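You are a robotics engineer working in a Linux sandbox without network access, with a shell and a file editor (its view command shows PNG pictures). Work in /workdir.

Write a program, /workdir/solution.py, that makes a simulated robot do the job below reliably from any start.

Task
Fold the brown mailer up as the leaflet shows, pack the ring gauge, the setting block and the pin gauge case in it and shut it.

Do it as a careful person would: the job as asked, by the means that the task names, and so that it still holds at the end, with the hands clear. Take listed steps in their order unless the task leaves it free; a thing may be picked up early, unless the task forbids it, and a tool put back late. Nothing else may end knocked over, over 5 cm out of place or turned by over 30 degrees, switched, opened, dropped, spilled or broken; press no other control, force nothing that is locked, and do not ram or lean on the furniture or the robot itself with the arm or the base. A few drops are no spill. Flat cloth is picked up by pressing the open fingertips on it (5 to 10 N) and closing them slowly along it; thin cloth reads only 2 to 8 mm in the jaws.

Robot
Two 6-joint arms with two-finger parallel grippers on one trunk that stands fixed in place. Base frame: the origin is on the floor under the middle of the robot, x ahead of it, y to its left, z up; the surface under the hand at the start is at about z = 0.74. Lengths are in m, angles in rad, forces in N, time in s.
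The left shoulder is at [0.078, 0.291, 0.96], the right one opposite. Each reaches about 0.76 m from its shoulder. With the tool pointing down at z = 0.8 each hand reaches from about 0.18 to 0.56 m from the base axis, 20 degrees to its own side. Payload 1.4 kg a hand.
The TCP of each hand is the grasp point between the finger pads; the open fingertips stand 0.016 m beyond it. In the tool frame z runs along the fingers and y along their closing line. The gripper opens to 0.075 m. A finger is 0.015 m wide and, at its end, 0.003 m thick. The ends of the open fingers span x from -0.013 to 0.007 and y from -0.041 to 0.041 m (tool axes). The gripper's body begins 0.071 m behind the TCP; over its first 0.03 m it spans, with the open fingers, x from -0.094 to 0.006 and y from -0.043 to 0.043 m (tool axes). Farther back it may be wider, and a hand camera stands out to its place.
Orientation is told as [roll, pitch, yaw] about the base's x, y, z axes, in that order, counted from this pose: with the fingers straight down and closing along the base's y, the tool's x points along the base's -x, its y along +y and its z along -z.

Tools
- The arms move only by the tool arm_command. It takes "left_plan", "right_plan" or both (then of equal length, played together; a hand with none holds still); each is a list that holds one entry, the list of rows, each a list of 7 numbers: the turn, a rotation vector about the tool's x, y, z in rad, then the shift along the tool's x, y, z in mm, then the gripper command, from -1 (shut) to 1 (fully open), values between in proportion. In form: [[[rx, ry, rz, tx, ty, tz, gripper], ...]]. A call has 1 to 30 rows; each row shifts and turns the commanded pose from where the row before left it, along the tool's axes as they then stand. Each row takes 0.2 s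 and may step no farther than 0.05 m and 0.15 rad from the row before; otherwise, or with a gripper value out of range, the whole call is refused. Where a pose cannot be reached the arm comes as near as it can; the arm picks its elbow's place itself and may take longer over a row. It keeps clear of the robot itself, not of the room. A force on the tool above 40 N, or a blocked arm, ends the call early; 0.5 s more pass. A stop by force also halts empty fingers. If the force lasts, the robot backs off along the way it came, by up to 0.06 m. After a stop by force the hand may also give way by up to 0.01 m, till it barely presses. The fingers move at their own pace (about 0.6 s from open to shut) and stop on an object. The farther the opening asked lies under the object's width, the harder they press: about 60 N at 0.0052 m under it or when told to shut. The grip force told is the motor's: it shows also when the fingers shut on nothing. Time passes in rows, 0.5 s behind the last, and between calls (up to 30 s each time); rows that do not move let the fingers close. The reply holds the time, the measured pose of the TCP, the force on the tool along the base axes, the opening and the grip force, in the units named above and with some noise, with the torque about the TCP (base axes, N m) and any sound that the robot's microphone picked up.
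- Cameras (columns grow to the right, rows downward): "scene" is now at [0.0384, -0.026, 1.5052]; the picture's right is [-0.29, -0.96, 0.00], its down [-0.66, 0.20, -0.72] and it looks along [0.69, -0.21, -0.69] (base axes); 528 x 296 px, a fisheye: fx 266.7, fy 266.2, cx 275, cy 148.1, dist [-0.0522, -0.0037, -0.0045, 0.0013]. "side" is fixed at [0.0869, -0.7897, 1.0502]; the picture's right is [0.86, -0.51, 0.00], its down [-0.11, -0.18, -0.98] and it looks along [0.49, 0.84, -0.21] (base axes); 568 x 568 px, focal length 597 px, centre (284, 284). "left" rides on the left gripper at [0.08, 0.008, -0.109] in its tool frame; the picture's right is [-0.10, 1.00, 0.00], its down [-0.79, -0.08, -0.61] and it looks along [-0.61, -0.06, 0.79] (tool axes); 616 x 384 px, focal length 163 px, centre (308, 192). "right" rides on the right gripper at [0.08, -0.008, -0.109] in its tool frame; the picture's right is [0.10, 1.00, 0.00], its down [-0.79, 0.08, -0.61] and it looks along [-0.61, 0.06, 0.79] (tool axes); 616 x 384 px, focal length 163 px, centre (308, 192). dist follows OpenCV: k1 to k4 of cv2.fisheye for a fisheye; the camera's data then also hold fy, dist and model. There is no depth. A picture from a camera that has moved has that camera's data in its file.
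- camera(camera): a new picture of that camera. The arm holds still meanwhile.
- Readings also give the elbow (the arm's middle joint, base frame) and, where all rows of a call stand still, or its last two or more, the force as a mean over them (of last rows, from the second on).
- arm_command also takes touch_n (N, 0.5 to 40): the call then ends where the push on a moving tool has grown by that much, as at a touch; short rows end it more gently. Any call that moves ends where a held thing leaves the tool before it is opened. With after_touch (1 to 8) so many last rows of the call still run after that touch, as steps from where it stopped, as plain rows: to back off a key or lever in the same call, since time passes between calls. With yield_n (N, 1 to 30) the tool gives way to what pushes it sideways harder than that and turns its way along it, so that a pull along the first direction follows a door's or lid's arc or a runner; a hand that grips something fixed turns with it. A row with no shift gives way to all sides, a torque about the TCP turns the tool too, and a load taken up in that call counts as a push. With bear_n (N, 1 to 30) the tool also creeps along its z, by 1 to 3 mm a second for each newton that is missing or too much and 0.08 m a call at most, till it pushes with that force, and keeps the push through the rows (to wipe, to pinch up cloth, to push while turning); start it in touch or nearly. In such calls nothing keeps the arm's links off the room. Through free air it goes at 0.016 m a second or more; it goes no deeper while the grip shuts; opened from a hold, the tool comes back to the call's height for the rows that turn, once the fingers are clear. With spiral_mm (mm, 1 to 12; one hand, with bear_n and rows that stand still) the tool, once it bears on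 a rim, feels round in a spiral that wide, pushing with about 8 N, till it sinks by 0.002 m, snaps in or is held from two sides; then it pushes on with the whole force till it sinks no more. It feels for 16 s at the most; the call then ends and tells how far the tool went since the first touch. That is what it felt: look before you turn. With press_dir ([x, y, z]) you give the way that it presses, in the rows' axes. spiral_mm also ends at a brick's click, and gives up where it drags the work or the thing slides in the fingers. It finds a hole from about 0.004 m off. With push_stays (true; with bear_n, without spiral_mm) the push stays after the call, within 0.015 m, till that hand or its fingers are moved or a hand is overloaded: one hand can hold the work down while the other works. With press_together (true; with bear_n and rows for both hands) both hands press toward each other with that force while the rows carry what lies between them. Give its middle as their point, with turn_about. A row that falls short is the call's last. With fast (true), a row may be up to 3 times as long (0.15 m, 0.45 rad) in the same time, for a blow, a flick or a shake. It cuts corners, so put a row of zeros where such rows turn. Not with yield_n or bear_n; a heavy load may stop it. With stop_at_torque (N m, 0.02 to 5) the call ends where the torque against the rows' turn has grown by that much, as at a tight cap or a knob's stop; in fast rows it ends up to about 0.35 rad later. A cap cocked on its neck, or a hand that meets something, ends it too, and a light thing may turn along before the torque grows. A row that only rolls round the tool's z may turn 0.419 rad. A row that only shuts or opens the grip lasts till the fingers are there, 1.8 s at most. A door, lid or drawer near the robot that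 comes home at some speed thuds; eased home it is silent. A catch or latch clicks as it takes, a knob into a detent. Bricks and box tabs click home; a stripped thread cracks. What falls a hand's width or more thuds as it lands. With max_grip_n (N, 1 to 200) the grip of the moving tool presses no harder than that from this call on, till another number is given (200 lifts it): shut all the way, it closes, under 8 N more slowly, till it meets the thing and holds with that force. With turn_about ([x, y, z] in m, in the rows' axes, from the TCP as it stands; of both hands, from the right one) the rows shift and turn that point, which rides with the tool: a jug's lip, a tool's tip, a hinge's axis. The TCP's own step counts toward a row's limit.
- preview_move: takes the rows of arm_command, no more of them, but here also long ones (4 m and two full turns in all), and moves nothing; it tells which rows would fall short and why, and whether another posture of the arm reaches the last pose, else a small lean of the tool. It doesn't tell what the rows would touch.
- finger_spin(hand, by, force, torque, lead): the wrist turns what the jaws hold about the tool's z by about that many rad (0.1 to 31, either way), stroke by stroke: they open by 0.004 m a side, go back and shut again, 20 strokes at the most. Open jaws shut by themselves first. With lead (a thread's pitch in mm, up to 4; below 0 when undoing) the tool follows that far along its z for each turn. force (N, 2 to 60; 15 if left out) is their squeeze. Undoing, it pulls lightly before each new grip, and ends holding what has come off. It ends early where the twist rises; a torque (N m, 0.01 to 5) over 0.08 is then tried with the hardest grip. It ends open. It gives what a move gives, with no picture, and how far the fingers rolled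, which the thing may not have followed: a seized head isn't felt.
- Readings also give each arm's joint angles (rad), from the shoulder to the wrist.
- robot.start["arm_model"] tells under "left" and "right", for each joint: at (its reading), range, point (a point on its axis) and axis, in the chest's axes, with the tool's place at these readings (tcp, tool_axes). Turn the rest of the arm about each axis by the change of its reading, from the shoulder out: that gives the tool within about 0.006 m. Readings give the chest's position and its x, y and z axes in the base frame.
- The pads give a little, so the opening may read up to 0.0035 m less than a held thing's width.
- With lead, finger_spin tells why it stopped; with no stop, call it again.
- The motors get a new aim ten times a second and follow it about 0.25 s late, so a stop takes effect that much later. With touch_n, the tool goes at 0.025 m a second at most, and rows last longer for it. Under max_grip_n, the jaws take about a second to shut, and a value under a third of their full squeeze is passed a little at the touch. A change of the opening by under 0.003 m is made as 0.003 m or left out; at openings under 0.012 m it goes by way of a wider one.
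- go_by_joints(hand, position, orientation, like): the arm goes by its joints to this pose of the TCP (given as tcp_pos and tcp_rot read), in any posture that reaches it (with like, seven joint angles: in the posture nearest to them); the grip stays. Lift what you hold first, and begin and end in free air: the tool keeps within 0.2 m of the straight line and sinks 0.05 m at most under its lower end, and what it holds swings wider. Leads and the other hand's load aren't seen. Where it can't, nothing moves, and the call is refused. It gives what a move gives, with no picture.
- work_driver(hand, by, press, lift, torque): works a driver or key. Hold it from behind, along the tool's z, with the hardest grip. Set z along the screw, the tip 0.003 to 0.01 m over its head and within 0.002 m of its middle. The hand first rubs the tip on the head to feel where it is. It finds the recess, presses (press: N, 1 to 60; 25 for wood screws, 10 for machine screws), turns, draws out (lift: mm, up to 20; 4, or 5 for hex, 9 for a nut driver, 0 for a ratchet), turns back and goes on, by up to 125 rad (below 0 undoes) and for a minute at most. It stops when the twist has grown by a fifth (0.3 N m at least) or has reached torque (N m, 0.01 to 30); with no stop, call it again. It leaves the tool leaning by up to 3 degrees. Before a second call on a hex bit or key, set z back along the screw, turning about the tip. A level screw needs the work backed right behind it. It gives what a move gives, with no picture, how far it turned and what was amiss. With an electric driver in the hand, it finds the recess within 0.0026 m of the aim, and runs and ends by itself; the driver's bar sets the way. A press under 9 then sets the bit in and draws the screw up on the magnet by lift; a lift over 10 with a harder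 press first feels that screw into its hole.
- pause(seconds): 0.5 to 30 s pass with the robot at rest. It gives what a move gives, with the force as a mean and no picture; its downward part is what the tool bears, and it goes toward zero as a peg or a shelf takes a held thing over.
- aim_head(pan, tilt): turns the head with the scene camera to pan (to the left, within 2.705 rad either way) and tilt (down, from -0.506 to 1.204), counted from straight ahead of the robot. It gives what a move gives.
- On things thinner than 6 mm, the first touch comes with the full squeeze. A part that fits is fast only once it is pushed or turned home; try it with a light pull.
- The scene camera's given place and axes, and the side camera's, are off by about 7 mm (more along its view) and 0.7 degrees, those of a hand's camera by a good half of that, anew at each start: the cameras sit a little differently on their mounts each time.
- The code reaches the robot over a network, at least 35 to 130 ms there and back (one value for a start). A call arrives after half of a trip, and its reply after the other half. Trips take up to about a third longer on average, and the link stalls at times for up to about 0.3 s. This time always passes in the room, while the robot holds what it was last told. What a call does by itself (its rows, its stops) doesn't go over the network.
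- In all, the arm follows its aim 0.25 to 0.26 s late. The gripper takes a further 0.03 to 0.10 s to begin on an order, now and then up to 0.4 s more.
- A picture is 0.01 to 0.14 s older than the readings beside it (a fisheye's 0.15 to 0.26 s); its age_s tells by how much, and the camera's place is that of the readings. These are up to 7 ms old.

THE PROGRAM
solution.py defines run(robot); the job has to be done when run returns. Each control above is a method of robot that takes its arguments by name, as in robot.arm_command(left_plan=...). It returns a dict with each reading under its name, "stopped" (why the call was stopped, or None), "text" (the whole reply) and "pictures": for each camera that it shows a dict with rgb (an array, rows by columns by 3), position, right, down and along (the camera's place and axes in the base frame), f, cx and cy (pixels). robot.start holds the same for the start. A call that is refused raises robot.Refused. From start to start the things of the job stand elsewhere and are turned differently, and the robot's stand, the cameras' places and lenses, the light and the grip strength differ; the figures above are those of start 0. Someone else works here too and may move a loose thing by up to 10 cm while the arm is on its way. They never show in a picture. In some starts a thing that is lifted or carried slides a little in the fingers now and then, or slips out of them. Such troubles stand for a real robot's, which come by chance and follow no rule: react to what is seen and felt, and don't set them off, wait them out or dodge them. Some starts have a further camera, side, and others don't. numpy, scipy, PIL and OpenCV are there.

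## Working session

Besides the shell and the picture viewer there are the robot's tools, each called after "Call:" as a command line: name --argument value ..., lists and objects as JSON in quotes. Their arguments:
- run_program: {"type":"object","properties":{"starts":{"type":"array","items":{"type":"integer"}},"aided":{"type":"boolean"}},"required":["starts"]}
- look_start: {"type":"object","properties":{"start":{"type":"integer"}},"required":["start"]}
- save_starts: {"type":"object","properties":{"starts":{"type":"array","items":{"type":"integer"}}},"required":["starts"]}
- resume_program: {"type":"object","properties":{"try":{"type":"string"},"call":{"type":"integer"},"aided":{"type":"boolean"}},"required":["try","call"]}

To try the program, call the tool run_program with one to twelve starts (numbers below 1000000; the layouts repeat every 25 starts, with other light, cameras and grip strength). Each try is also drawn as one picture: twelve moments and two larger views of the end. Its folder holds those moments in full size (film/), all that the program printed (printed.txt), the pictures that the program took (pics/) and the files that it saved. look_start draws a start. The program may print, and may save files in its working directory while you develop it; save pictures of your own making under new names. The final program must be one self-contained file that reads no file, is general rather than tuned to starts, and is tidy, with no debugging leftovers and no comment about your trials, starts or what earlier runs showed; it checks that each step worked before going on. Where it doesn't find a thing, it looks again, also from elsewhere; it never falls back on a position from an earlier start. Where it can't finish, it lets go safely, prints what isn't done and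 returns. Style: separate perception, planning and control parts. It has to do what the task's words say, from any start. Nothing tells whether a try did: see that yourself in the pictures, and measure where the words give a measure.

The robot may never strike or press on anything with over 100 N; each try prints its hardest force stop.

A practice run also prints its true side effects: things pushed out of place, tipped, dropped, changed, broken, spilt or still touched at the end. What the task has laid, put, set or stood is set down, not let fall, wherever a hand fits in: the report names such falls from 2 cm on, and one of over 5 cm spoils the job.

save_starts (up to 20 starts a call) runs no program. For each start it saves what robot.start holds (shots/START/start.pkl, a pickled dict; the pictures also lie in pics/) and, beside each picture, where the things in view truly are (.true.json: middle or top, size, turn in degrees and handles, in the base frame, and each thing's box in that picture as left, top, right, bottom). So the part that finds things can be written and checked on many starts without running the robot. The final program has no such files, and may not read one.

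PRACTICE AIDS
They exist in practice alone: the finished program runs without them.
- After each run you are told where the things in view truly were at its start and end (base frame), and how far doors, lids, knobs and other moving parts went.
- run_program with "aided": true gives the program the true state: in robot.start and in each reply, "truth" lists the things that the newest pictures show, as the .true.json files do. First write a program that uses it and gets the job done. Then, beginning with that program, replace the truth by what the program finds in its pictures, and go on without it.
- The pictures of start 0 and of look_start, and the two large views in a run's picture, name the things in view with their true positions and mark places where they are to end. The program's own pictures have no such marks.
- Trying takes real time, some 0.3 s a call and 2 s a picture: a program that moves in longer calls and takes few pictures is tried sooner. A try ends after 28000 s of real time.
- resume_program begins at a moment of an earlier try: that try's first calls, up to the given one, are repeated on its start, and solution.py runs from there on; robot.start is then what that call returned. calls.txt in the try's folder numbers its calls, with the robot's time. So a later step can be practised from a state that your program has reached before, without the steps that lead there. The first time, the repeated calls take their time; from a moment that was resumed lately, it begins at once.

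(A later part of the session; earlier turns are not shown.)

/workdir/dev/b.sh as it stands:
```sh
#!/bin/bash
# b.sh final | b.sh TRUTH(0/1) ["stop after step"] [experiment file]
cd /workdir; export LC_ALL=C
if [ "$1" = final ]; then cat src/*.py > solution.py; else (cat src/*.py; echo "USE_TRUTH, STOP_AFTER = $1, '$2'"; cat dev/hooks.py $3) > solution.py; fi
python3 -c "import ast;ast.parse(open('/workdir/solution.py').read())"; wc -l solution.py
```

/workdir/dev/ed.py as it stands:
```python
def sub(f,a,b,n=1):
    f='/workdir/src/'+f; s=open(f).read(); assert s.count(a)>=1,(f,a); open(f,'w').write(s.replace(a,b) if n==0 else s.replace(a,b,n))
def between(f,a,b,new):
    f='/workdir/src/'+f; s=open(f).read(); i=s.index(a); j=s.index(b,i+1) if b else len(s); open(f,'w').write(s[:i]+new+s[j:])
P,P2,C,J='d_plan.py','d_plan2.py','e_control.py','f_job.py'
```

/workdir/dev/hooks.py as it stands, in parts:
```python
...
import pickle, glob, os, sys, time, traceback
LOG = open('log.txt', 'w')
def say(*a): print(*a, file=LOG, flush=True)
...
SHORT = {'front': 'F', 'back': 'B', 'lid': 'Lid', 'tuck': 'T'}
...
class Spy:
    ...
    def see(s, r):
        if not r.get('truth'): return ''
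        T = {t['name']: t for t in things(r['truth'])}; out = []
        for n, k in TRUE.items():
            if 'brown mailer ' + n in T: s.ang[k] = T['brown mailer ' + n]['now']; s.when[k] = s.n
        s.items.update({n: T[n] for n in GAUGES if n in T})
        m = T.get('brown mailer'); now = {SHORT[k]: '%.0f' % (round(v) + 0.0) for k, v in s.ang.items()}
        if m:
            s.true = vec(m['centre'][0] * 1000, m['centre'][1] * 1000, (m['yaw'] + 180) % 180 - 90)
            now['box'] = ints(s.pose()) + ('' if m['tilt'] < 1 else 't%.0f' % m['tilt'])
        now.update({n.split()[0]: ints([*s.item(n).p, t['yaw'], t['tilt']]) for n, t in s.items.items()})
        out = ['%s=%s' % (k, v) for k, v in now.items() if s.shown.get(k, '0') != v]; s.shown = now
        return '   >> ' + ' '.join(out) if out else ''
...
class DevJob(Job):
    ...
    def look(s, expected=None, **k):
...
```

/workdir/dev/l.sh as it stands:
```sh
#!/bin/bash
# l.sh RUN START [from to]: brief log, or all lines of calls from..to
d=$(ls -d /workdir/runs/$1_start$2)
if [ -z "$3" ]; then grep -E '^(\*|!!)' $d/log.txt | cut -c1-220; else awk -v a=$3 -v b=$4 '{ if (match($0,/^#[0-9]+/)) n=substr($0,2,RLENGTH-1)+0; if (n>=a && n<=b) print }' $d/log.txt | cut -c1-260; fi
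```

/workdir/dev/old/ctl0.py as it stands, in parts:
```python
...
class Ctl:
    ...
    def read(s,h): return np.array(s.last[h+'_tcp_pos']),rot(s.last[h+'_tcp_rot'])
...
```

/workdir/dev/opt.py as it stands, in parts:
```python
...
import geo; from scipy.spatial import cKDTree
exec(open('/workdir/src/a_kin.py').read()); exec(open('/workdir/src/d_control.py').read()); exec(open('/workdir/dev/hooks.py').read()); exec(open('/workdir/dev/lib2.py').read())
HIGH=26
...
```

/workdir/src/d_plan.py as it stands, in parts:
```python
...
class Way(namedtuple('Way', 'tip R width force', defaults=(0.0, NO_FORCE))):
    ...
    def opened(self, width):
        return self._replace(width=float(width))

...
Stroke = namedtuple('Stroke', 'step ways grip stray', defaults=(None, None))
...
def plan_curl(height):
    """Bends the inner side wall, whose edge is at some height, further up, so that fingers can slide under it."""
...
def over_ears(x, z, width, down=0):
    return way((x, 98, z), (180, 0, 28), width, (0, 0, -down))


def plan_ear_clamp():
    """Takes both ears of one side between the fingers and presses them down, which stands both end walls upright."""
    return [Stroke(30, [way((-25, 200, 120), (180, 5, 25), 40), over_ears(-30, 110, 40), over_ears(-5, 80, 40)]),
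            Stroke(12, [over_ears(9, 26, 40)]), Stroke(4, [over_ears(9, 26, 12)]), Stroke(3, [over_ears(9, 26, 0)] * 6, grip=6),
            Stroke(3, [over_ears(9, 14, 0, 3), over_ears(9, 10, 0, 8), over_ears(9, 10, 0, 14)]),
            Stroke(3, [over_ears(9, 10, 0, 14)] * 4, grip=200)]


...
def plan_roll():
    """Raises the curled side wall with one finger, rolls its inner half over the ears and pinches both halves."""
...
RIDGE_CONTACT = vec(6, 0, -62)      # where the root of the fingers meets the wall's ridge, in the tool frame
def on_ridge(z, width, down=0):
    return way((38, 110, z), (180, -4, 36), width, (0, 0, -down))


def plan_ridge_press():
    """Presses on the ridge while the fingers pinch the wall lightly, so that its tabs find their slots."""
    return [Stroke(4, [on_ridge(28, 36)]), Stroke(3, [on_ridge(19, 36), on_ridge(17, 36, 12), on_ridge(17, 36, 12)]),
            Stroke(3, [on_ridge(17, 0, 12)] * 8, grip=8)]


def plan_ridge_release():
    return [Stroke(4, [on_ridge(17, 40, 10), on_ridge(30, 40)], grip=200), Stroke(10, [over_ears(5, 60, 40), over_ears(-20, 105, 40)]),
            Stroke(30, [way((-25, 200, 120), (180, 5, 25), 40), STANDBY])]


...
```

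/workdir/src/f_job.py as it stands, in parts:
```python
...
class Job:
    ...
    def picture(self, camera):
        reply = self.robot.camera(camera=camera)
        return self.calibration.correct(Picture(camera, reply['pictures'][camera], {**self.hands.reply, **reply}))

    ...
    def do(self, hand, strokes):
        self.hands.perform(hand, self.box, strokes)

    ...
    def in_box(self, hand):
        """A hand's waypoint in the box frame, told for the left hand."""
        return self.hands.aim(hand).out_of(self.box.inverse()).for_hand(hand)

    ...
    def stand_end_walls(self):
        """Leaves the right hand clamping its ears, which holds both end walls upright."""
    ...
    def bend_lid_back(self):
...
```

```bash
cd /workdir; PYTHONPATH=dev python3 - <<'EOF'
from ed import *
sub(P, "over_ears(9,", "over_ears(24,", 0)
sub(P, "over_ears(24, 14, 0, 3), over_ears(24, 10, 0, 8), over_ears(24, 10, 0, 14)]", "over_ears(24, 14, 0, 3), over_ears(24, 11, 0, 7), over_ears(24, 11, 0, 11)]")
sub(P, "[over_ears(24, 10, 0, 14)] * 4", "[over_ears(24, 11, 0, 11)] * 4")
s=open('/workdir/dev/hooks.py').read()
s=s.replace("now = {SHORT[k]: '%.0f' % (round(v) + 0.0) for k, v in s.ang.items()}", "now = {SHORT[k]: ('%.1f' % v if FINE else '%.0f' % (round(v) + 0.0)) for k, v in s.ang.items()}")
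s=s.replace("LOG = open", "FINE = False\nLOG = open")
open('/workdir/dev/hooks.py','w').write(s)
EOF
cat > dev/x1.py <<'EOF'
def experiment(job):
    global FINE
    job.stand_end_walls(); job.bend_lid_back(); hand='left'
    job.do(hand, plan_curl(0)); job.look({'left inner': (20,0,60), 'left ridge': (10,0,40)})
    FINE=True; H=job.hands; H.clicks=0
    job.do(hand, plan_roll())
    H.arms[hand].contact = RIDGE_CONTACT
    job.do(hand, plan_ridge_press())
    for force in (16,20,24,28):
        if H.clicks < 2: job.do(hand, [Stroke(3, [on_ridge(17, 0, force)] * 2)])
    say('* open'); 
    if H.clicks < 2: job.do(hand, [Stroke(3, [on_ridge(17, 30, 28)] * 3)])
    for force in (22,16,10,6):
        if H.clicks < 2: job.do(hand, [Stroke(3, [on_ridge(17, 30, force)] * 2)])
    for force in (16,24,30):
        if H.clicks < 2: job.do(hand, [Stroke(3, [on_ridge(17, 30, force)] * 2)])
    say('* pinch'); 
    for g in (4,8,15,30):
        if H.clicks < 2: job.do(hand, [Stroke(3, [on_ridge(17, 0, 30)] * 5, grip=g)])
    job.picture('left'); job.picture('right')
    job.do(hand, plan_ridge_release())
EOF
dev/b.sh 0 "" dev/x1.py
```

```text
1940 solution.py
```

Call:
resume_program --try "095_start0" --call 239 --aided true

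```text
start 0: the program ran to its end; ended at 637 s after 76 calls; force stops 0; side effects: none; picture: runs/096_start0/film.png
truly, at the start (base frame, m): brown mailer middle [0.406, -0.03, 0.741], turned -68.0 degrees; ring gauge middle [0.526, 0.323, 0.748], turned -11.0 degrees; brown mailer inside top [0.409, -0.029, 0.743], turned -68.0 degrees; setting block middle [0.338, 0.319, 0.748], turned -43.0 degrees; pin gauge case middle [0.623, -0.304, 0.748], turned 59.0 degrees; brown mailer front wall middle [0.315, -0.067, 0.741], turned to 0.0 degrees (shut 90.0, open 0.0); brown mailer right front ear middle [0.364, -0.185, 0.741], turned to -0.0 degrees (shut 90.0, open 0.0); brown mailer left inner wall middle [0.323, 0.172, 0.741], turned to 0.0 degrees (shut 90.0, open 0.0); brown mailer left wall top middle [0.338, 0.136, 0.741], turned to 0.0 degrees (shut 90.0, open 0.0); brown mailer right outer wall middle [0.459, -0.16, 0.741], turned to -0.0 degrees (shut 90.0, open 0.0); brown mailer left front ear middle [0.268, 0.051, 0.741], turned to -0.0 degrees (shut 90.0, open 0.0); brown mailer left outer wall middle [0.353, 0.099, 0.741], turned to 0.0 degrees (shut 90.0, open 0.0); brown mailer right wall top middle [0.474, -0.197, 0.741], turned to 0.0 degrees (shut 90.0, open 0.0); brown mailer back wall middle [0.496, 0.007, 0.741], turned to -0.0 degrees (shut 90.0, open 0.0); brown mailer left back ear middle [0.447, 0.124, 0.741], turned to 0.0 degrees (shut 90.0, open 0.0); brown mailer right inner wall middle [0.488, -0.233, 0.741], turned to 0.0 degrees (shut 90.0, open 0.0)
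truly, at the end (base frame, m): brown mailer middle [0.39, 0.005, 0.741], turned -87.0 degrees; ring gauge middle [0.565, 0.332, 0.748], turned -9.0 degrees; brown mailer inside top [0.394, 0.005, 0.743], turned -87.0 degrees; setting block middle [0.357, 0.392, 0.748], turned 18.0 degrees; pin gauge case middle [0.623, -0.304, 0.748], turned 59.0 degrees; brown mailer right inner wall middle [0.401, -0.214, 0.742], turned to 0.4 degrees (shut 90.0, open 0.0); brown mailer left inner wall middle [0.379, 0.224, 0.742], turned to 0.6 degrees (shut 90.0, open 0.0); brown mailer right wall top middle [0.399, -0.175, 0.742], turned to -0.5 degrees (shut 90.0, open 0.0); brown mailer left lid wing middle [0.452, 0.126, 0.875], turned to 19.3 degrees (shut 90.0, open 0.0); brown mailer right lid wing middle [0.473, -0.11, 0.874], turned to 0.0 degrees (shut 90.0, open 0.0); brown mailer left wall top middle [0.381, 0.185, 0.742], turned to -0.7 degrees (shut 90.0, open 0.0); brown mailer right outer wall middle [0.397, -0.135, 0.742], turned to 0.0 degrees (shut 90.0, open 0.0); brown mailer left outer wall middle [0.383, 0.145, 0.742], turned to 0.1 degrees (shut 90.0, open 0.0); brown mailer right front ear middle [0.355, -0.096, 0.781], turned to 91.8 degrees (shut 90.0, open 0.0); brown mailer right back ear middle [0.433, -0.093, 0.78], turned to 90.1 degrees (shut 90.0, open 0.0); brown mailer left front ear middle [0.345, 0.102, 0.781], turned to 91.1 degrees (shut 90.0, open 0.0)
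truly, parts that move: brown mailer front wall turns from 90 (shut) to 0 (open) degrees: 0 at the start, 0 to 143.8 on the way, 79.6 at the end; brown mailer right front ear turns from 90 (shut) to 0 (open) degrees: -0 at the start, -13.5 to 172 on the way, 91.8 at the end; brown mailer left inner wall turns from 90 (shut) to 0 (open) degrees: 0 at the start, 0 to 0.8 on the way, 0.6 at the end; brown mailer left wall top turns from 90 (shut) to 0 (open) degrees: 0 at the start, -0.7 to 0.3 on the way, -0.7 at the end; brown mailer right outer wall turns from 90 (shut) to 0 (open) degrees: -0 at the start, -0.5 to 2.4 on the way, 0 at the end; brown mailer left front ear turns from 90 (shut) to 0 (open) degrees: -0 at the start, -13.5 to 172 on the way, 91.1 at the end; brown mailer left outer wall turns from 90 (shut) to 0 (open) degrees: 0 at the start, 0 to 0.5 on the way, 0.1 at the end; brown mailer right wall top turns from 90 (shut) to 0 (open) degrees: 0 at the start, -0.8 to 3.7 on the way, -0.5 at the end
Could not experiment: 3 tries did not do it, front at 76, back at 81
```

```bash
cd /workdir; dev/l.sh 096 0 250 330 | cut -c1-190
```

```text
#250 | r4 (24 -98 26) e(2 1 -1) F(-2 0 0) w12   >> B=81 Rw=0
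#251 | r7 (24 -98 26) e(2 -2 -1) F(-2 -2 2) w3   >> Rbe=90 box=(377 -2 3)
#252 | r8 (24 -98 11) e(-6 -2 -6) F(-1 1 11) w3   >> B=85
#253 | r4 (24 -98 11) e(-6 -2 -6) F(0 0 13) w2
#254 | l10 (-10 187 57) e(2 -3 2) F(0 0 -2) w64
#255 | l7 (0 240 120) e(2 0 2) F(2 -1 -2) w70
* look #258 3s box (377 -2 3) err(3 0 0) F=77/80 B=81/85 Lfe=102/91?
#259 | r8 (24 -97 13) e(-2 -3 -5) F(1 0 -1) w34   >> B=83
#260 | r12 (-20 -98 105) e(-1 1 0) F(1 -1 -3) w34   >> Lid=-1
#261 | r16 (0 -240 120) e(0 0 -2) F(-3 1 -1) w70
* look #262 1s box (377 -2 3) err(1 0 0) Lfe=102/91?
#263 | l9 (-10 187 12) e(-3 0 -3) F(-2 1 0) w64
#264 | l7 (-10 187 7) e(-6 3 -3) F(-3 2 21) w64   >> Lt=0
#265 | r20 (151 -132 109) e(-2 3 -3) F(5 -1 0) w0   >> Lt=-1
#266 | r14 (53 -132 141) e(-1 2 -4) F(4 0 -2) w0   >> Lt=0 Lid=4 Rw=8 box=(375 -3 3)
#267 | r12 (108 -132 133) e(-3 1 -3) F(-4 0 0) w0   >> Lt=-1 Lid=1 Rw=2
#268 | r17 (0 -240 120) e(-2 1 -1) F(2 0 1) w69
#269 | r10 (-112 -60 52) e(-4 1 -2) F(2 0 2) w0
#270 | r9 (-62 -60 56) e(-3 1 -1) F(-5 -2 1) w0   >> F=92 B=84
#271 | r6 (-86 -60 56) e(-2 -1 -1) F(0 -1 0) w0   >> F=80
#272 | r9 (0 -240 120) e(-2 0 -3) F(-4 1 0) w70
#273 | r18 (-5 -98 80) e(-1 2 -1) F(-3 -2 0) w40
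#274 | r6 (24 -98 26) e(1 0 -1) F(-3 -2 1) w40   >> B=81 Rw=1
#275 | r4 (24 -98 26) e(3 1 0) F(0 0 1) w12   >> B=80 Rbe=92 Rw=0
#276 | r7 (24 -98 26) e(3 -2 -1) F(-2 -2 3) w3   >> B=81 Rbe=90 box=(376 -3 3)
#277 | r8 (24 -98 11) e(-2 -2 7) F(-6 -3 21) w3   >> B=86
#278 | r4 (24 -98 11) e(-2 -2 7) F(-6 -2 20) w3
#279 | l10 (-10 187 57) e(3 -3 1) F(0 0 -1) w64
#280 | l7 (0 240 120) e(2 0 2) F(0 0 -2) w70   >> Lid=-9
* look #283 2s box (376 -3 3) err(2 -1 0) F=75/80 B=80/86 Lid=1/-9 Lfe=102/91?
#284 | r8 (24 -96 13) e(2 0 4) F(0 -1 1) w34   >> B=83 Rbe=89 Rw=-1 box=(381 0 2)
#285 | r12 (-20 -98 105) e(-1 0 1) F(1 -1 -2) w34   >> Lid=0
#286 | r16 (0 -240 120) e(-1 1 -1) F(-3 0 0) w71
* look #287 1s box (381 0 2) err(1 0 0) Lfe=102/91
#288 | l9 (-10 187 12) e(-1 -1 -4) F(1 0 0) w64
#289 | l7 (-10 187 7) e(-5 1 -3) F(-1 2 20) w64   >> Lt=0
#290 | r20 (151 -132 109) e(-3 2 -5) F(0 0 0) w0   >> Lt=-1
#291 | r14 (53 -132 141) e(-1 1 -3) F(6 -1 -1) w0   >> Lbe=90 Lid=4 Rw=8 box=(380 0 2)
#292 | r12 (108 -132 133) e(0 0 -2) F(-4 1 -1) w0   >> Lid=1 Rw=2
#293 | r17 (0 -240 120) e(-1 0 -1) F(6 0 0) w70
#294 | r10 (-112 -60 52) e(-3 -2 -4) F(-2 -2 2) w0
#295 | r9 (-62 -60 56) e(-2 0 -1) F(-6 -2 2) w0   >> F=92 B=84
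#296 | r6 (-86 -60 56) e(-2 1 -2) F(2 1 -1) w0   >> F=80
#297 | r9 (0 -240 120) e(0 -1 -1) F(-5 0 -1) w69   >> box=(380 -1 2)
#298 | r18 (-5 -98 80) e(0 0 -1) F(-4 -2 1) w40
#299 | r6 (24 -98 26) e(2 0 -1) F(-1 0 1) w40   >> B=82 Rw=1
#300 | r4 (24 -98 26) e(2 1 -1) F(-2 -2 1) w11   >> Rbe=90
#301 | r7 (24 -98 26) e(2 -2 -1) F(-2 -2 2) w2   >> box=(381 0 2)
#302 | r8 (24 -98 11) e(-3 -2 5) F(-8 -3 21) w3   >> B=88 Rw=0
#303 | r4 (24 -98 11) e(-3 -2 5) F(-6 -3 21) w2
#304 | l10 (-10 187 57) e(2 -3 0) F(0 0 -2) w64
#305 | l7 (0 240 120) e(3 -1 0) F(2 -1 -2) w70
* look #308 4s box (381 0 2) err(2 -1 0) F=76/80 B=81/88 Lfe=102/91?
* PRINT Could not experiment: 3 tries did not do it, front at 76, back at 81
#310 | l2 (2 240 120) e(4 -1 3) F(-3 0 -1) w75   >> Lid=-10
#311 | l5 (-5 261 159) e(2 0 1) F(-1 0 -1) w75   >> box=(382 0 2)
#312 | r9 (21 -99 16) e(-5 -4 0) F(0 -1 0) w75   >> B=84 Lid=0
#313 | r10 (0 -99 120) e(0 1 1) F(-1 -1 -2) w75
#314 | l2 (0 240 120) e(0 0 -4) F(0 0 1) w70
#315 | r12 (0 -240 120) e(-1 1 -2) F(-2 0 1) w69
* end 315 F=80 B=84 Lfe=91 Lbe=90 Lo=0 Lt=-1 Li=1 Rfe=92 Ro=0 Rt=-0 Ri=0 Lw=19 Rbe=90 Lid=-0 T=-0 Rw=0
```

```bash
cd /workdir; PYTHONPATH=dev python3 - <<'EOF'
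from ed import *
sub(P, "over_ears(24,", "over_ears(8,", 0)
EOF
cat > dev/x1.py <<'EOF'
def experiment(job):
    global FINE
    job.stand_end_walls(); job.bend_lid_back(); hand='left'
    job.do(hand, plan_curl(0)); job.look({'left inner': (20,0,60), 'left ridge': (10,0,40)})
    FINE=True; H=job.hands; H.clicks=0
    job.do(hand, plan_roll())
    H.arms[hand].contact = RIDGE_CONTACT
    job.do(hand, plan_ridge_press())
    for force in (16,22,28):
        if H.clicks < 2: job.do(hand, [Stroke(3, [on_ridge(17, 0, force)] * 2)])
    say('* loosen right'); job.do('right', [Stroke(3, [job.in_box('right').opened(12)]*4)])
    if H.clicks < 2: job.do(hand, [Stroke(3, [on_ridge(17, 0, 30)] * 2)])
    say('* open'); 
    if H.clicks < 2: job.do(hand, [Stroke(3, [on_ridge(17, 30, 28)] * 3)])
    for force in (20,12,6):
        if H.clicks < 2: job.do(hand, [Stroke(3, [on_ridge(17, 30, force)] * 2)])
    for force in (16,24,30):
        if H.clicks < 2: job.do(hand, [Stroke(3, [on_ridge(17, 30, force)] * 2)])
    say('* pinch'); 
    for g in (4,8,15,30):
        if H.clicks < 2: job.do(hand, [Stroke(3, [on_ridge(17, 0, 30)] * 5, grip=g)])
    job.picture('left'); job.picture('right')
    job.do(hand, plan_ridge_release())
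EOF
dev/b.sh 0 "" dev/x1.py
```

```text
1942 solution.py
```

Call:
resume_program --try "095_start0" --call 239 --aided true

```text
start 0: the program ran to its end; ended at 645 s after 68 calls; force stops 0; side effects: mailer is still touched; mailer right side is still touched; picture: runs/097_start0/film.png
truly, at the start (base frame, m): brown mailer middle [0.406, -0.03, 0.741], turned -68.0 degrees; ring gauge middle [0.526, 0.323, 0.748], turned -11.0 degrees; brown mailer inside top [0.409, -0.029, 0.743], turned -68.0 degrees; setting block middle [0.338, 0.319, 0.748], turned -43.0 degrees; pin gauge case middle [0.623, -0.304, 0.748], turned 59.0 degrees; brown mailer front wall middle [0.315, -0.067, 0.741], turned to 0.0 degrees (shut 90.0, open 0.0); brown mailer right front ear middle [0.364, -0.185, 0.741], turned to -0.0 degrees (shut 90.0, open 0.0); brown mailer left inner wall middle [0.323, 0.172, 0.741], turned to 0.0 degrees (shut 90.0, open 0.0); brown mailer left wall top middle [0.338, 0.136, 0.741], turned to 0.0 degrees (shut 90.0, open 0.0); brown mailer right outer wall middle [0.459, -0.16, 0.741], turned to -0.0 degrees (shut 90.0, open 0.0); brown mailer left front ear middle [0.268, 0.051, 0.741], turned to -0.0 degrees (shut 90.0, open 0.0); brown mailer left outer wall middle [0.353, 0.099, 0.741], turned to 0.0 degrees (shut 90.0, open 0.0); brown mailer right wall top middle [0.474, -0.197, 0.741], turned to 0.0 degrees (shut 90.0, open 0.0); brown mailer back wall middle [0.496, 0.007, 0.741], turned to -0.0 degrees (shut 90.0, open 0.0); brown mailer left back ear middle [0.447, 0.124, 0.741], turned to 0.0 degrees (shut 90.0, open 0.0); brown mailer right inner wall middle [0.488, -0.233, 0.741], turned to 0.0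 degrees (shut 90.0, open 0.0)
truly, at the end (base frame, m): brown mailer middle [0.389, 0.003, 0.741], turned -87.0 degrees; ring gauge middle [0.565, 0.332, 0.748], turned -9.0 degrees; brown mailer inside top [0.393, 0.003, 0.743], turned -87.0 degrees; setting block middle [0.357, 0.392, 0.748], turned 18.0 degrees; pin gauge case middle [0.623, -0.304, 0.748], turned 59.0 degrees; brown mailer right front ear middle [0.356, -0.101, 0.78], turned to 86.7 degrees (shut 90.0, open 0.0); brown mailer right outer wall middle [0.396, -0.137, 0.742], turned to 0.0 degrees (shut 90.0, open 0.0); brown mailer right back ear middle [0.432, -0.095, 0.78], turned to 89.5 degrees (shut 90.0, open 0.0); brown mailer right wall top middle [0.398, -0.177, 0.742], turned to -0.4 degrees (shut 90.0, open 0.0); brown mailer right inner wall middle [0.4, -0.216, 0.742], turned to 0.4 degrees (shut 90.0, open 0.0); brown mailer front wall middle [0.323, -0.001, 0.778], turned to 83.4 degrees (shut 90.0, open 0.0); brown mailer back wall middle [0.454, 0.006, 0.778], turned to 83.4 degrees (shut 90.0, open 0.0); brown mailer right lid wing middle [0.492, -0.112, 0.868], turned to -0.4 degrees (shut 90.0, open 0.0); brown mailer left wall top middle [0.383, 0.103, 0.816], turned to 73.4 degrees (shut 90.0, open 0.0); brown mailer left lid wing middle [0.48, 0.127, 0.867], turned to -2.5 degrees (shut 90.0, open 0.0); brown mailer left outer wall middle [0.383, 0.106, 0.778], turned to 89.8 degrees (shut 90.0, open 0.0)
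truly, parts that move: brown mailer front wall turns from 90 (shut) to 0 (open) degrees: 0 at the start, 0 to 92.2 on the way, 83.4 at the end; brown mailer right front ear turns from 90 (shut) to 0 (open) degrees: -0 at the start, -0 to 92 on the way, 86.7 at the end; brown mailer left inner wall turns from 90 (shut) to 0 (open) degrees: 0 at the start, 0 to 122.9 on the way, 105.6 at the end; brown mailer left wall top turns from 90 (shut) to 0 (open) degrees: 0 at the start, -0.7 to 74.3 on the way, 73.4 at the end; brown mailer right outer wall turns from 90 (shut) to 0 (open) degrees: -0 at the start, -0 to 0.1 on the way, 0 at the end; brown mailer left front ear turns from 90 (shut) to 0 (open) degrees: -0 at the start, -0 to 93.4 on the way, 89.5 at the end; brown mailer left outer wall turns from 90 (shut) to 0 (open) degrees: 0 at the start, 0 to 90.7 on the way, 89.8 at the end; brown mailer right wall top turns from 90 (shut) to 0 (open) degrees: 0 at the start, -0.6 to 0 on the way, -0.4 at the end
DONE
```

```bash
cd /workdir; dev/l.sh 097 0 252 254; dev/l.sh 097 0 279 330 | cut -c1-190
```

```text
#252 | r8 (8 -98 11) e(-10 -3 -6) F(0 1 13) w3   >> Rfe=89 Rbe=89
#253 | r4 (8 -98 11) e(-10 -3 -6) F(0 0 15) w2   >> Rbe=90
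#254 | l10 (-10 187 57) e(3 -2 2) F(1 1 -3) w64   >> Rbe=89
#279 | l3 (-2 230 16) e(1 6 -1) F(0 6 -1) w0   >> Lt=18.1 Li=3.8 box=(379 -2 2)
#280 | l26 (-2 113 102) e(0 6 -4) F(-3 3 1) w75   >> Lo=90.3 Lt=28.9 Li=9.0 Rfe=89.3 Lw=-0.6 Rbe=89.6 box=(379 -3 2)
#281 | l12 (-2 85 50) e(1 6 -3) F(1 0 3) w66   >> F=79.9 B=91.3 Lfe=93.4 Lbe=105.8 Lo=90.7 Lt=51.3 Li=76.6 Rfe=89.6 Rbe=89.8
#282 | l17 (6 100 18) e(-5 4 8) F(-3 -1 12) w8   >> F=80.5 Lfe=90.0 Lbe=89.9 Lo=90.4 Lt=56.6 Li=122.9 Rfe=89.5
#283 | l4 (12 104 21) e(-4 -6 1) F(-4 -1 1) w30   >> F=80.8 B=91.2 Lfe=89.6 Lo=90.0 Lt=44.6 Li=119.0 Rfe=89.3 Rbe=89.6 box=(380 -3 2)
#284 | l7 (38 110 28) e(0 -9 -1) F(2 -2 -1) w36   >> Lt=42.9 Li=119.5 Lw=-2.6
#285 | l8 (38 110 17) e(2 -8 2) F(-2 2 16) w36   >> B=91.3 Lt=45.2 Li=119.3 Rfe=89.2 Rbe=89.5
#286 | l13 (38 110 17) e(2 -5 1) F(-2 2 16) w12   >> B=91.2 Lfe=90.0 Lbe=90.0 Lo=90.3 Lt=60.9 Li=118.7 Rfe=89.3 Rbe=89.6
#287 | l3 (38 110 17) e(1 -4 0) F(-2 1 19) w12   >> Lt=61.1 Li=118.5
#288 | l3 (38 110 17) e(0 -3 -1) F(0 2 25) w12   >> Lt=61.7 Li=118.0
#289 | l3 (38 110 17) e(-4 0 -6) F(1 1 28) w12   >> Lbe=89.9 Lt=62.5 Li=117.2
* loosen right
#290 | r5 (8 -96 11) e(-8 -5 -6) F(0 0 14) w12   >> B=90.2 Lbe=90.0 Lt=66.3 Li=113.6 Rfe=86.7 Ro=0.0
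#291 | l2 (38 110 17) e(-5 -1 -7) F(0 0 30) w10   >> Lfe=89.9 Lbe=89.9 Lt=69.7 Li=110.3
* open
#292 | l7 (38 110 17) e(-3 -10 -6) F(-1 -3 29) w30   >> B=90.0 Lfe=89.6 Lbe=89.6 Lo=89.8 Lt=69.5 Li=109.2
#293 | l4 (38 110 17) e(2 -13 -1) F(-2 -3 22) w30   >> Lo=89.9 Li=109.3
#294 | l4 (38 110 17) e(4 -15 1) F(-2 -3 14) w30   >> B=89.9 Lt=69.4 box=(380 -2 2)
#295 | l3 (38 110 17) e(4 -15 1) F(-1 -4 8) w30 a(-3 -2 -1)   >> Rbe=89.5
#296 | l5 (38 110 17) e(3 -14 1) F(-2 -2 18) w30
#297 | l4 (38 110 17) e(0 -11 -3) F(-2 -3 25) w30   >> Li=109.2
#298 | l3 (38 110 17) e(-2 -10 -6) F(0 -4 28) w30   >> Lt=69.5
* pinch
#299 | l9 (38 110 17) e(-3 0 -6) F(-1 -1 30) w13   >> B=83.0 Lfe=90.7 Lbe=90.7 Lo=90.4 Lt=68.7 Li=110.0 Rt=-0.4
#300 | l5 (38 110 17) e(-3 0 -7) F(-4 3 31) w9   >> B=83.1 Lfe=90.0 Lbe=90.0 Lo=90.3 Lt=72.4 Li=107.7
#301 | l5 (38 110 17) e(-2 -1 -7) F(-3 2 30) w9   >> B=83.2 Lt=72.9 Li=107.2
#302 | l5 (38 110 17) e(-2 -1 -7) F(-3 2 30) w9   >> B=83.3 Lt=73.5 Li=106.7
#305 | l11 (38 110 30) e(-3 -2 -3) F(-1 -1 -2) w40   >> B=83.5 Lfe=89.5 Lbe=89.5 Lo=89.8 Lt=74.3 Li=104.9 box=(381 -2 2)
#306 | l11 (-20 98 105) e(1 2 0) F(1 1 -3) w40   >> F=83.4 Lt=73.7 Li=105.6
#307 | l16 (0 240 120) e(2 0 -3) F(-2 0 -1) w71   >> B=83.4 Lt=73.4 Lw=-2.5
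* PRINT DONE
* end 307 F=83 B=83 Lfe=90 Lbe=90 Lo=90 Lt=73 Li=106 Rfe=87 Ro=0 Rt=-0 Ri=0 Lw=-2 Rbe=90 Lid=-20 T=-0 Rw=-0
```

```bash
cd /workdir; wc -l src/*; cat dev/b.sh; cat dev/hooks.py; cat dev/x1.py; ls
```

```text
  148 src/a_kin.py
  123 src/b_model.py
  215 src/c_see.py
  105 src/c_see2.py
   43 src/c_see3.py
  483 src/d_plan.py
   94 src/d_plan2.py
  158 src/e_control.py
  422 src/f_job.py
 1791 total
#!/bin/bash
# b.sh final | b.sh TRUTH(0/1) ["stop after step"] [experiment file]
cd /workdir; export LC_ALL=C
if [ "$1" = final ]; then cat src/*.py > solution.py; else (cat src/*.py; echo "USE_TRUTH, STOP_AFTER = $1, '$2'"; cat dev/hooks.py $3) > solution.py; fi
python3 -c "import ast;ast.parse(open('/workdir/solution.py').read())"; wc -l solution.py


# ---- development hooks (never part of the final program) ----
import pickle, glob, os, sys, time, traceback
FINE = False
LOG = open('log.txt', 'w')
def say(*a): print(*a, file=LOG, flush=True)
TRUE = {'front wall': 'front', 'back wall': 'back', 'lid': 'lid', 'tuck flap': 'tuck'}
SHORT = {'front': 'F', 'back': 'B', 'lid': 'Lid', 'tuck': 'T'}
for _s in SIDE:
    for _t, _n, _k in [('front ear', 'front ear', 'fe'), ('back ear', 'back ear', 'be'), ('outer wall', 'outer', 'o'), ('wall top', 'ridge', 't'), ('inner wall', 'inner', 'i'), ('lid wing', 'wing', 'w')]:
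        TRUE[f'{_s} {_t}'] = f'{_s} {_n}'; SHORT[f'{_s} {_n}'] = _s[0].upper() + _k
def things(tr): return tr['things'] if isinstance(tr, dict) else tr
def ints(v): return '(' + ' '.join('%.0f' % (x + 0.0) for x in np.round(v) + 0.0) + ')'
def enc(v):
    if isinstance(v, tuple) and hasattr(v, '_fields'): return ('@', type(v).__name__, [enc(x) for x in v])
    if isinstance(v, dict): return {k: enc(x) for k, x in v.items()}
    if isinstance(v, (list, tuple)): return type(v)(enc(x) for x in v)
    return v
def dec(v):
    if isinstance(v, tuple) and len(v) == 3 and isinstance(v[0], str) and v[0] == '@': return globals()[v[1]](*[dec(x) for x in v[2]])
    if isinstance(v, dict): return {k: dec(x) for k, x in v.items()}
    if isinstance(v, (list, tuple)): return type(v)(dec(x) for x in v)
    return v
def fields(o, skip): return {k: enc(v) for k, v in o.__dict__.items() if k not in skip and not callable(v)}

class Spy:
    def __init__(s, robot):
        s.robot, s.start, s.Refused = robot, robot.start, robot.Refused
        s.n = 0; s.ang = {}; s.when = {}; s.true = None; s.items = {}; s.G = None; s.shown = {}; s.pics = []; s.job = None; s.z = (0, 0)
        s.see(robot.start)
    def pose(s): return flat_pose((s.G or TABLE).then(flat_frame(*s.true)))
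    def item(s, name):
        t = s.items[name]; return (s.G or TABLE).then(Frame(to_table(t['centre']) - [0, 0, 8], turn(2, t['yaw'])))
    def see(s, r):
        if not r.get('truth'): return ''
        T = {t['name']: t for t in things(r['truth'])}; out = []
        for n, k in TRUE.items():
            if 'brown mailer ' + n in T: s.ang[k] = T['brown mailer ' + n]['now']; s.when[k] = s.n
        s.items.update({n: T[n] for n in GAUGES if n in T})
        m = T.get('brown mailer'); now = {SHORT[k]: ('%.1f' % v if FINE else '%.0f' % (round(v) + 0.0)) for k, v in s.ang.items()}
        if m:
            s.true = vec(m['centre'][0] * 1000, m['centre'][1] * 1000, (m['yaw'] + 180) % 180 - 90)
            now['box'] = ints(s.pose()) + ('' if m['tilt'] < 1 else 't%.0f' % m['tilt'])
        now.update({n.split()[0]: ints([*s.item(n).p, t['yaw'], t['tilt']]) for n, t in s.items.items()})
        out = ['%s=%s' % (k, v) for k, v in now.items() if s.shown.get(k, '0') != v]; s.shown = now
        return '   >> ' + ' '.join(out) if out else ''
    def __getattr__(s, name):
        def call(**k):
            try: r = getattr(s.robot, name)(**k)
            except s.Refused as e: say('!! refused', name, e); raise
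            finally: s.n += 1
            news = s.see(r); s.last = r
            if name == 'arm_command':
                line = ''
                for h in SIDE:
                    if h + '_plan' in k:
                        A = s.job.hands.arms[h]; box = s.job.box or TABLE; tip = A.true_tcp(r).point(FINGERTIP)
                        tilt = np.degrees(Rotation.from_matrix(box.R.T @ A.true_tcp(r).R @ A.aim.R.T @ box.R).as_rotvec())
                        line += ' | %s%d %s e%s F%s w%.0f' % (h[0], len(k[h + '_plan'][0]), ints(box.local(A.aim.tip)), ints((tip - A.aim.tip) @ box.R), ints(r[h + '_wrist_force']), 1000 * r[h + '_width']) + (' a' + ints(tilt) if np.abs(tilt).max() > 2.5 else '')
                say('#%d' % s.n + line + news)
                odd = [l for l in r['text'].split('\n') if l and not l.startswith(('time', 'left_', 'right_', 'chest', 'head pan', 'left joints', 'right joints', 'truth', 'stops so far'))]
                if odd or r['stopped']: say('!! #%d' % s.n, [o[:140] for o in odd])
            elif name == 'camera':
                if news: say('#%d pic %s' % (s.n, k['camera']) + news)
                s.pics.append(dict(n=s.n, cam=k['camera'], pic=r['pictures'][k['camera']], reply={a: b for a, b in {**s.job.hands.reply, **r}.items() if a != 'pictures'}))
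            return r
        return call

class DevJob(Job):
    def __init__(s, robot):
        super().__init__(robot); robot.job = s; s.looks = []
    def survey(s):
        super().survey(); spy = s.robot
        if spy.true is not None: spy.G = s.box.then(flat_frame(*spy.true).inverse())
        say('* blank', ints(flat_pose(s.box)), 'bench', ints(s.bench), 'places', *[ints(flat_pose(p)) for p in s.places], 'offsets', *[ints(o) for o in s.calibration.offsets.values()])
    def look(s, expected=None, **k):
        spy = s.robot; before = dict(box=enc(s.box), angles=dict(s.angles), expected=expected, first=len(spy.pics), kw=k); t = time.time()
        result = super().look(expected, **k); line = '* look #%d %.0fs' % (spy.n, time.time() - t)
        if spy.true is not None:
            line += ' box %s err%s' % (ints(spy.pose()), ints(flat_pose(s.box) - spy.pose()))
            line += ''.join(' %s=%.0f/%s' % (SHORT[n], s.angles[n], '%.0f' % spy.ang.get(n, 0) + '?' * (spy.when.get(n, 0) < spy.n - 2)) for n in FLAT if n in (expected or {}) or abs(s.angles[n] - spy.ang.get(n, 0)) > 8)
            s.looks.append(dict(before, last=len(spy.pics), pose=spy.pose(), true=dict(spy.ang), fresh=[n for n in FLAT if spy.when.get(n, 0) >= spy.n - 2], n=spy.n, step=s.step_name, items={n: enc(spy.item(n)) for n in spy.items}))
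            if USE_TRUTH: s.box = flat_frame(*spy.pose()); s.angles.update({n: a for n, a in spy.ang.items() if spy.when[n] >= spy.n - 2})
        else: line += ' box %s' % ints(flat_pose(s.box)) + ''.join(' %s=%.0f' % (SHORT[n], s.angles[n]) for n in expected or {})
        say(line); return result
    def locate(s, name, *a, **k):
        result = super().locate(name, *a, **k); spy = s.robot
        if name in spy.items and name in s.gauges: say('* locate', name, ints(flat_pose(s.gauges[name])), 'err', ints((flat_pose(s.gauges[name]) - flat_pose(spy.item(name)) + [0, 0, 90]) % [1e9, 1e9, 180] * [0, 0, 1] - [0, 0, 90] + (s.gauges[name].p - spy.item(name).p) * [1, 1, 0]))
        return result
    def state(s):
        spy = s.robot
        return dict(job=fields(s, ('robot', 'calibration', 'hands', 'looks')), cal=fields(s.calibration, ('sights',)), hands=fields(s.hands, ('robot', 'reply', 'arms')),
                    arms={h: fields(A, ('calibration',)) for h, A in s.hands.arms.items()}, spy=fields(spy, ('robot', 'start', 'Refused', 'pics', 'job', 'last')),
                    time=s.hands.reply['time'], q=np.r_[s.hands.reply['left_joint angles'], s.hands.reply['right_joint angles']])
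    def restore(s, st):
        s.__dict__.update(dec(st['job'])); s.calibration.__dict__.update(dec(st['cal'])); s.hands.__dict__.update(dec(st['hands'])); s.robot.__dict__.update(dec(st['spy']))
        for h, A in s.hands.arms.items(): A.__dict__.update(dec(st['arms'][h]))

_print = print
def print(*a, **k):
    _print(*a, **k)
    if 'file' not in k: say('* PRINT', *a)

def run(robot):
    spy = Spy(robot); job = DevJob(spy); states = []; first = 0; t0 = time.time()
    if robot.start['time'] > 0:
        q = np.r_[robot.start['left_joint angles'], robot.start['right_joint angles']]
        for f in sorted(glob.glob('/workdir/runs/*/marks.pkl'))[::-1]:
            found = [st for st in pickle.load(open(f, 'rb')) if abs((st['time'] or robot.start['time']) - robot.start['time']) < 15 and np.abs(st['q'] - q).max() < 0.004]
            if found: job.restore(found[-1]); first = [n for n, _ in job.steps()].index(found[-1]['done']) + 1; say('* restored', f, first); break
        else: raise RuntimeError('no state')
    try:
        for name, step in [('experiment', lambda: experiment(job))] if 'experiment' in globals() else job.steps()[first:]:
            job.step_name = name; say('* == %s (resume at %d; %.0f s real)' % (name, spy.n, time.time() - t0))
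            try: step()
            except (Trouble, robot.Refused) as trouble:
                print(f'Could not {name}: {trouble}'); job.picture('scene'); job.give_up() if hasattr(job, 'give_up') else job.recover(); return
            states.append(dict(job.state(), done=name))
            if name == STOP_AFTER: break
        print('DONE')
    except Exception: say('* CRASH', traceback.format_exc()); raise
    finally:
        say('* end', spy.n, ' '.join('%s=%.0f' % (SHORT[k], v) for k, v in spy.ang.items()))
        pickle.dump(states, open('marks.pkl', 'wb'))
        pickle.dump(dict(pics=spy.pics, looks=job.looks, cal=fields(job.calibration, ('sights',))), open('looks.pkl', 'wb'))
TRIES, MISHAPS = 3, 0
def experiment(job):
    global FINE
    job.stand_end_walls(); job.bend_lid_back(); hand='left'
    job.do(hand, plan_curl(0)); job.look({'left inner': (20,0,60), 'left ridge': (10,0,40)})
    FINE=True; H=job.hands; H.clicks=0
    job.do(hand, plan_roll())
    H.arms[hand].contact = RIDGE_CONTACT
    job.do(hand, plan_ridge_press())
    for force in (16,22,28):
        if H.clicks < 2: job.do(hand, [Stroke(3, [on_ridge(17, 0, force)] * 2)])
    say('* loosen right'); job.do('right', [Stroke(3, [job.in_box('right').opened(12)]*4)])
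    if H.clicks < 2: job.do(hand, [Stroke(3, [on_ridge(17, 0, 30)] * 2)])
    say('* open'); 
    if H.clicks < 2: job.do(hand, [Stroke(3, [on_ridge(17, 30, 28)] * 3)])
    for force in (20,12,6):
        if H.clicks < 2: job.do(hand, [Stroke(3, [on_ridge(17, 30, force)] * 2)])
    for force in (16,24,30):
        if H.clicks < 2: job.do(hand, [Stroke(3, [on_ridge(17, 30, force)] * 2)])
    say('* pinch'); 
    for g in (4,8,15,30):
        if H.clicks < 2: job.do(hand, [Stroke(3, [on_ridge(17, 0, 30)] * 5, grip=g)])
    job.picture('left'); job.picture('right')
    job.do(hand, plan_ridge_release())
dev
pics
runs
shots
solution.py
src
start0
```

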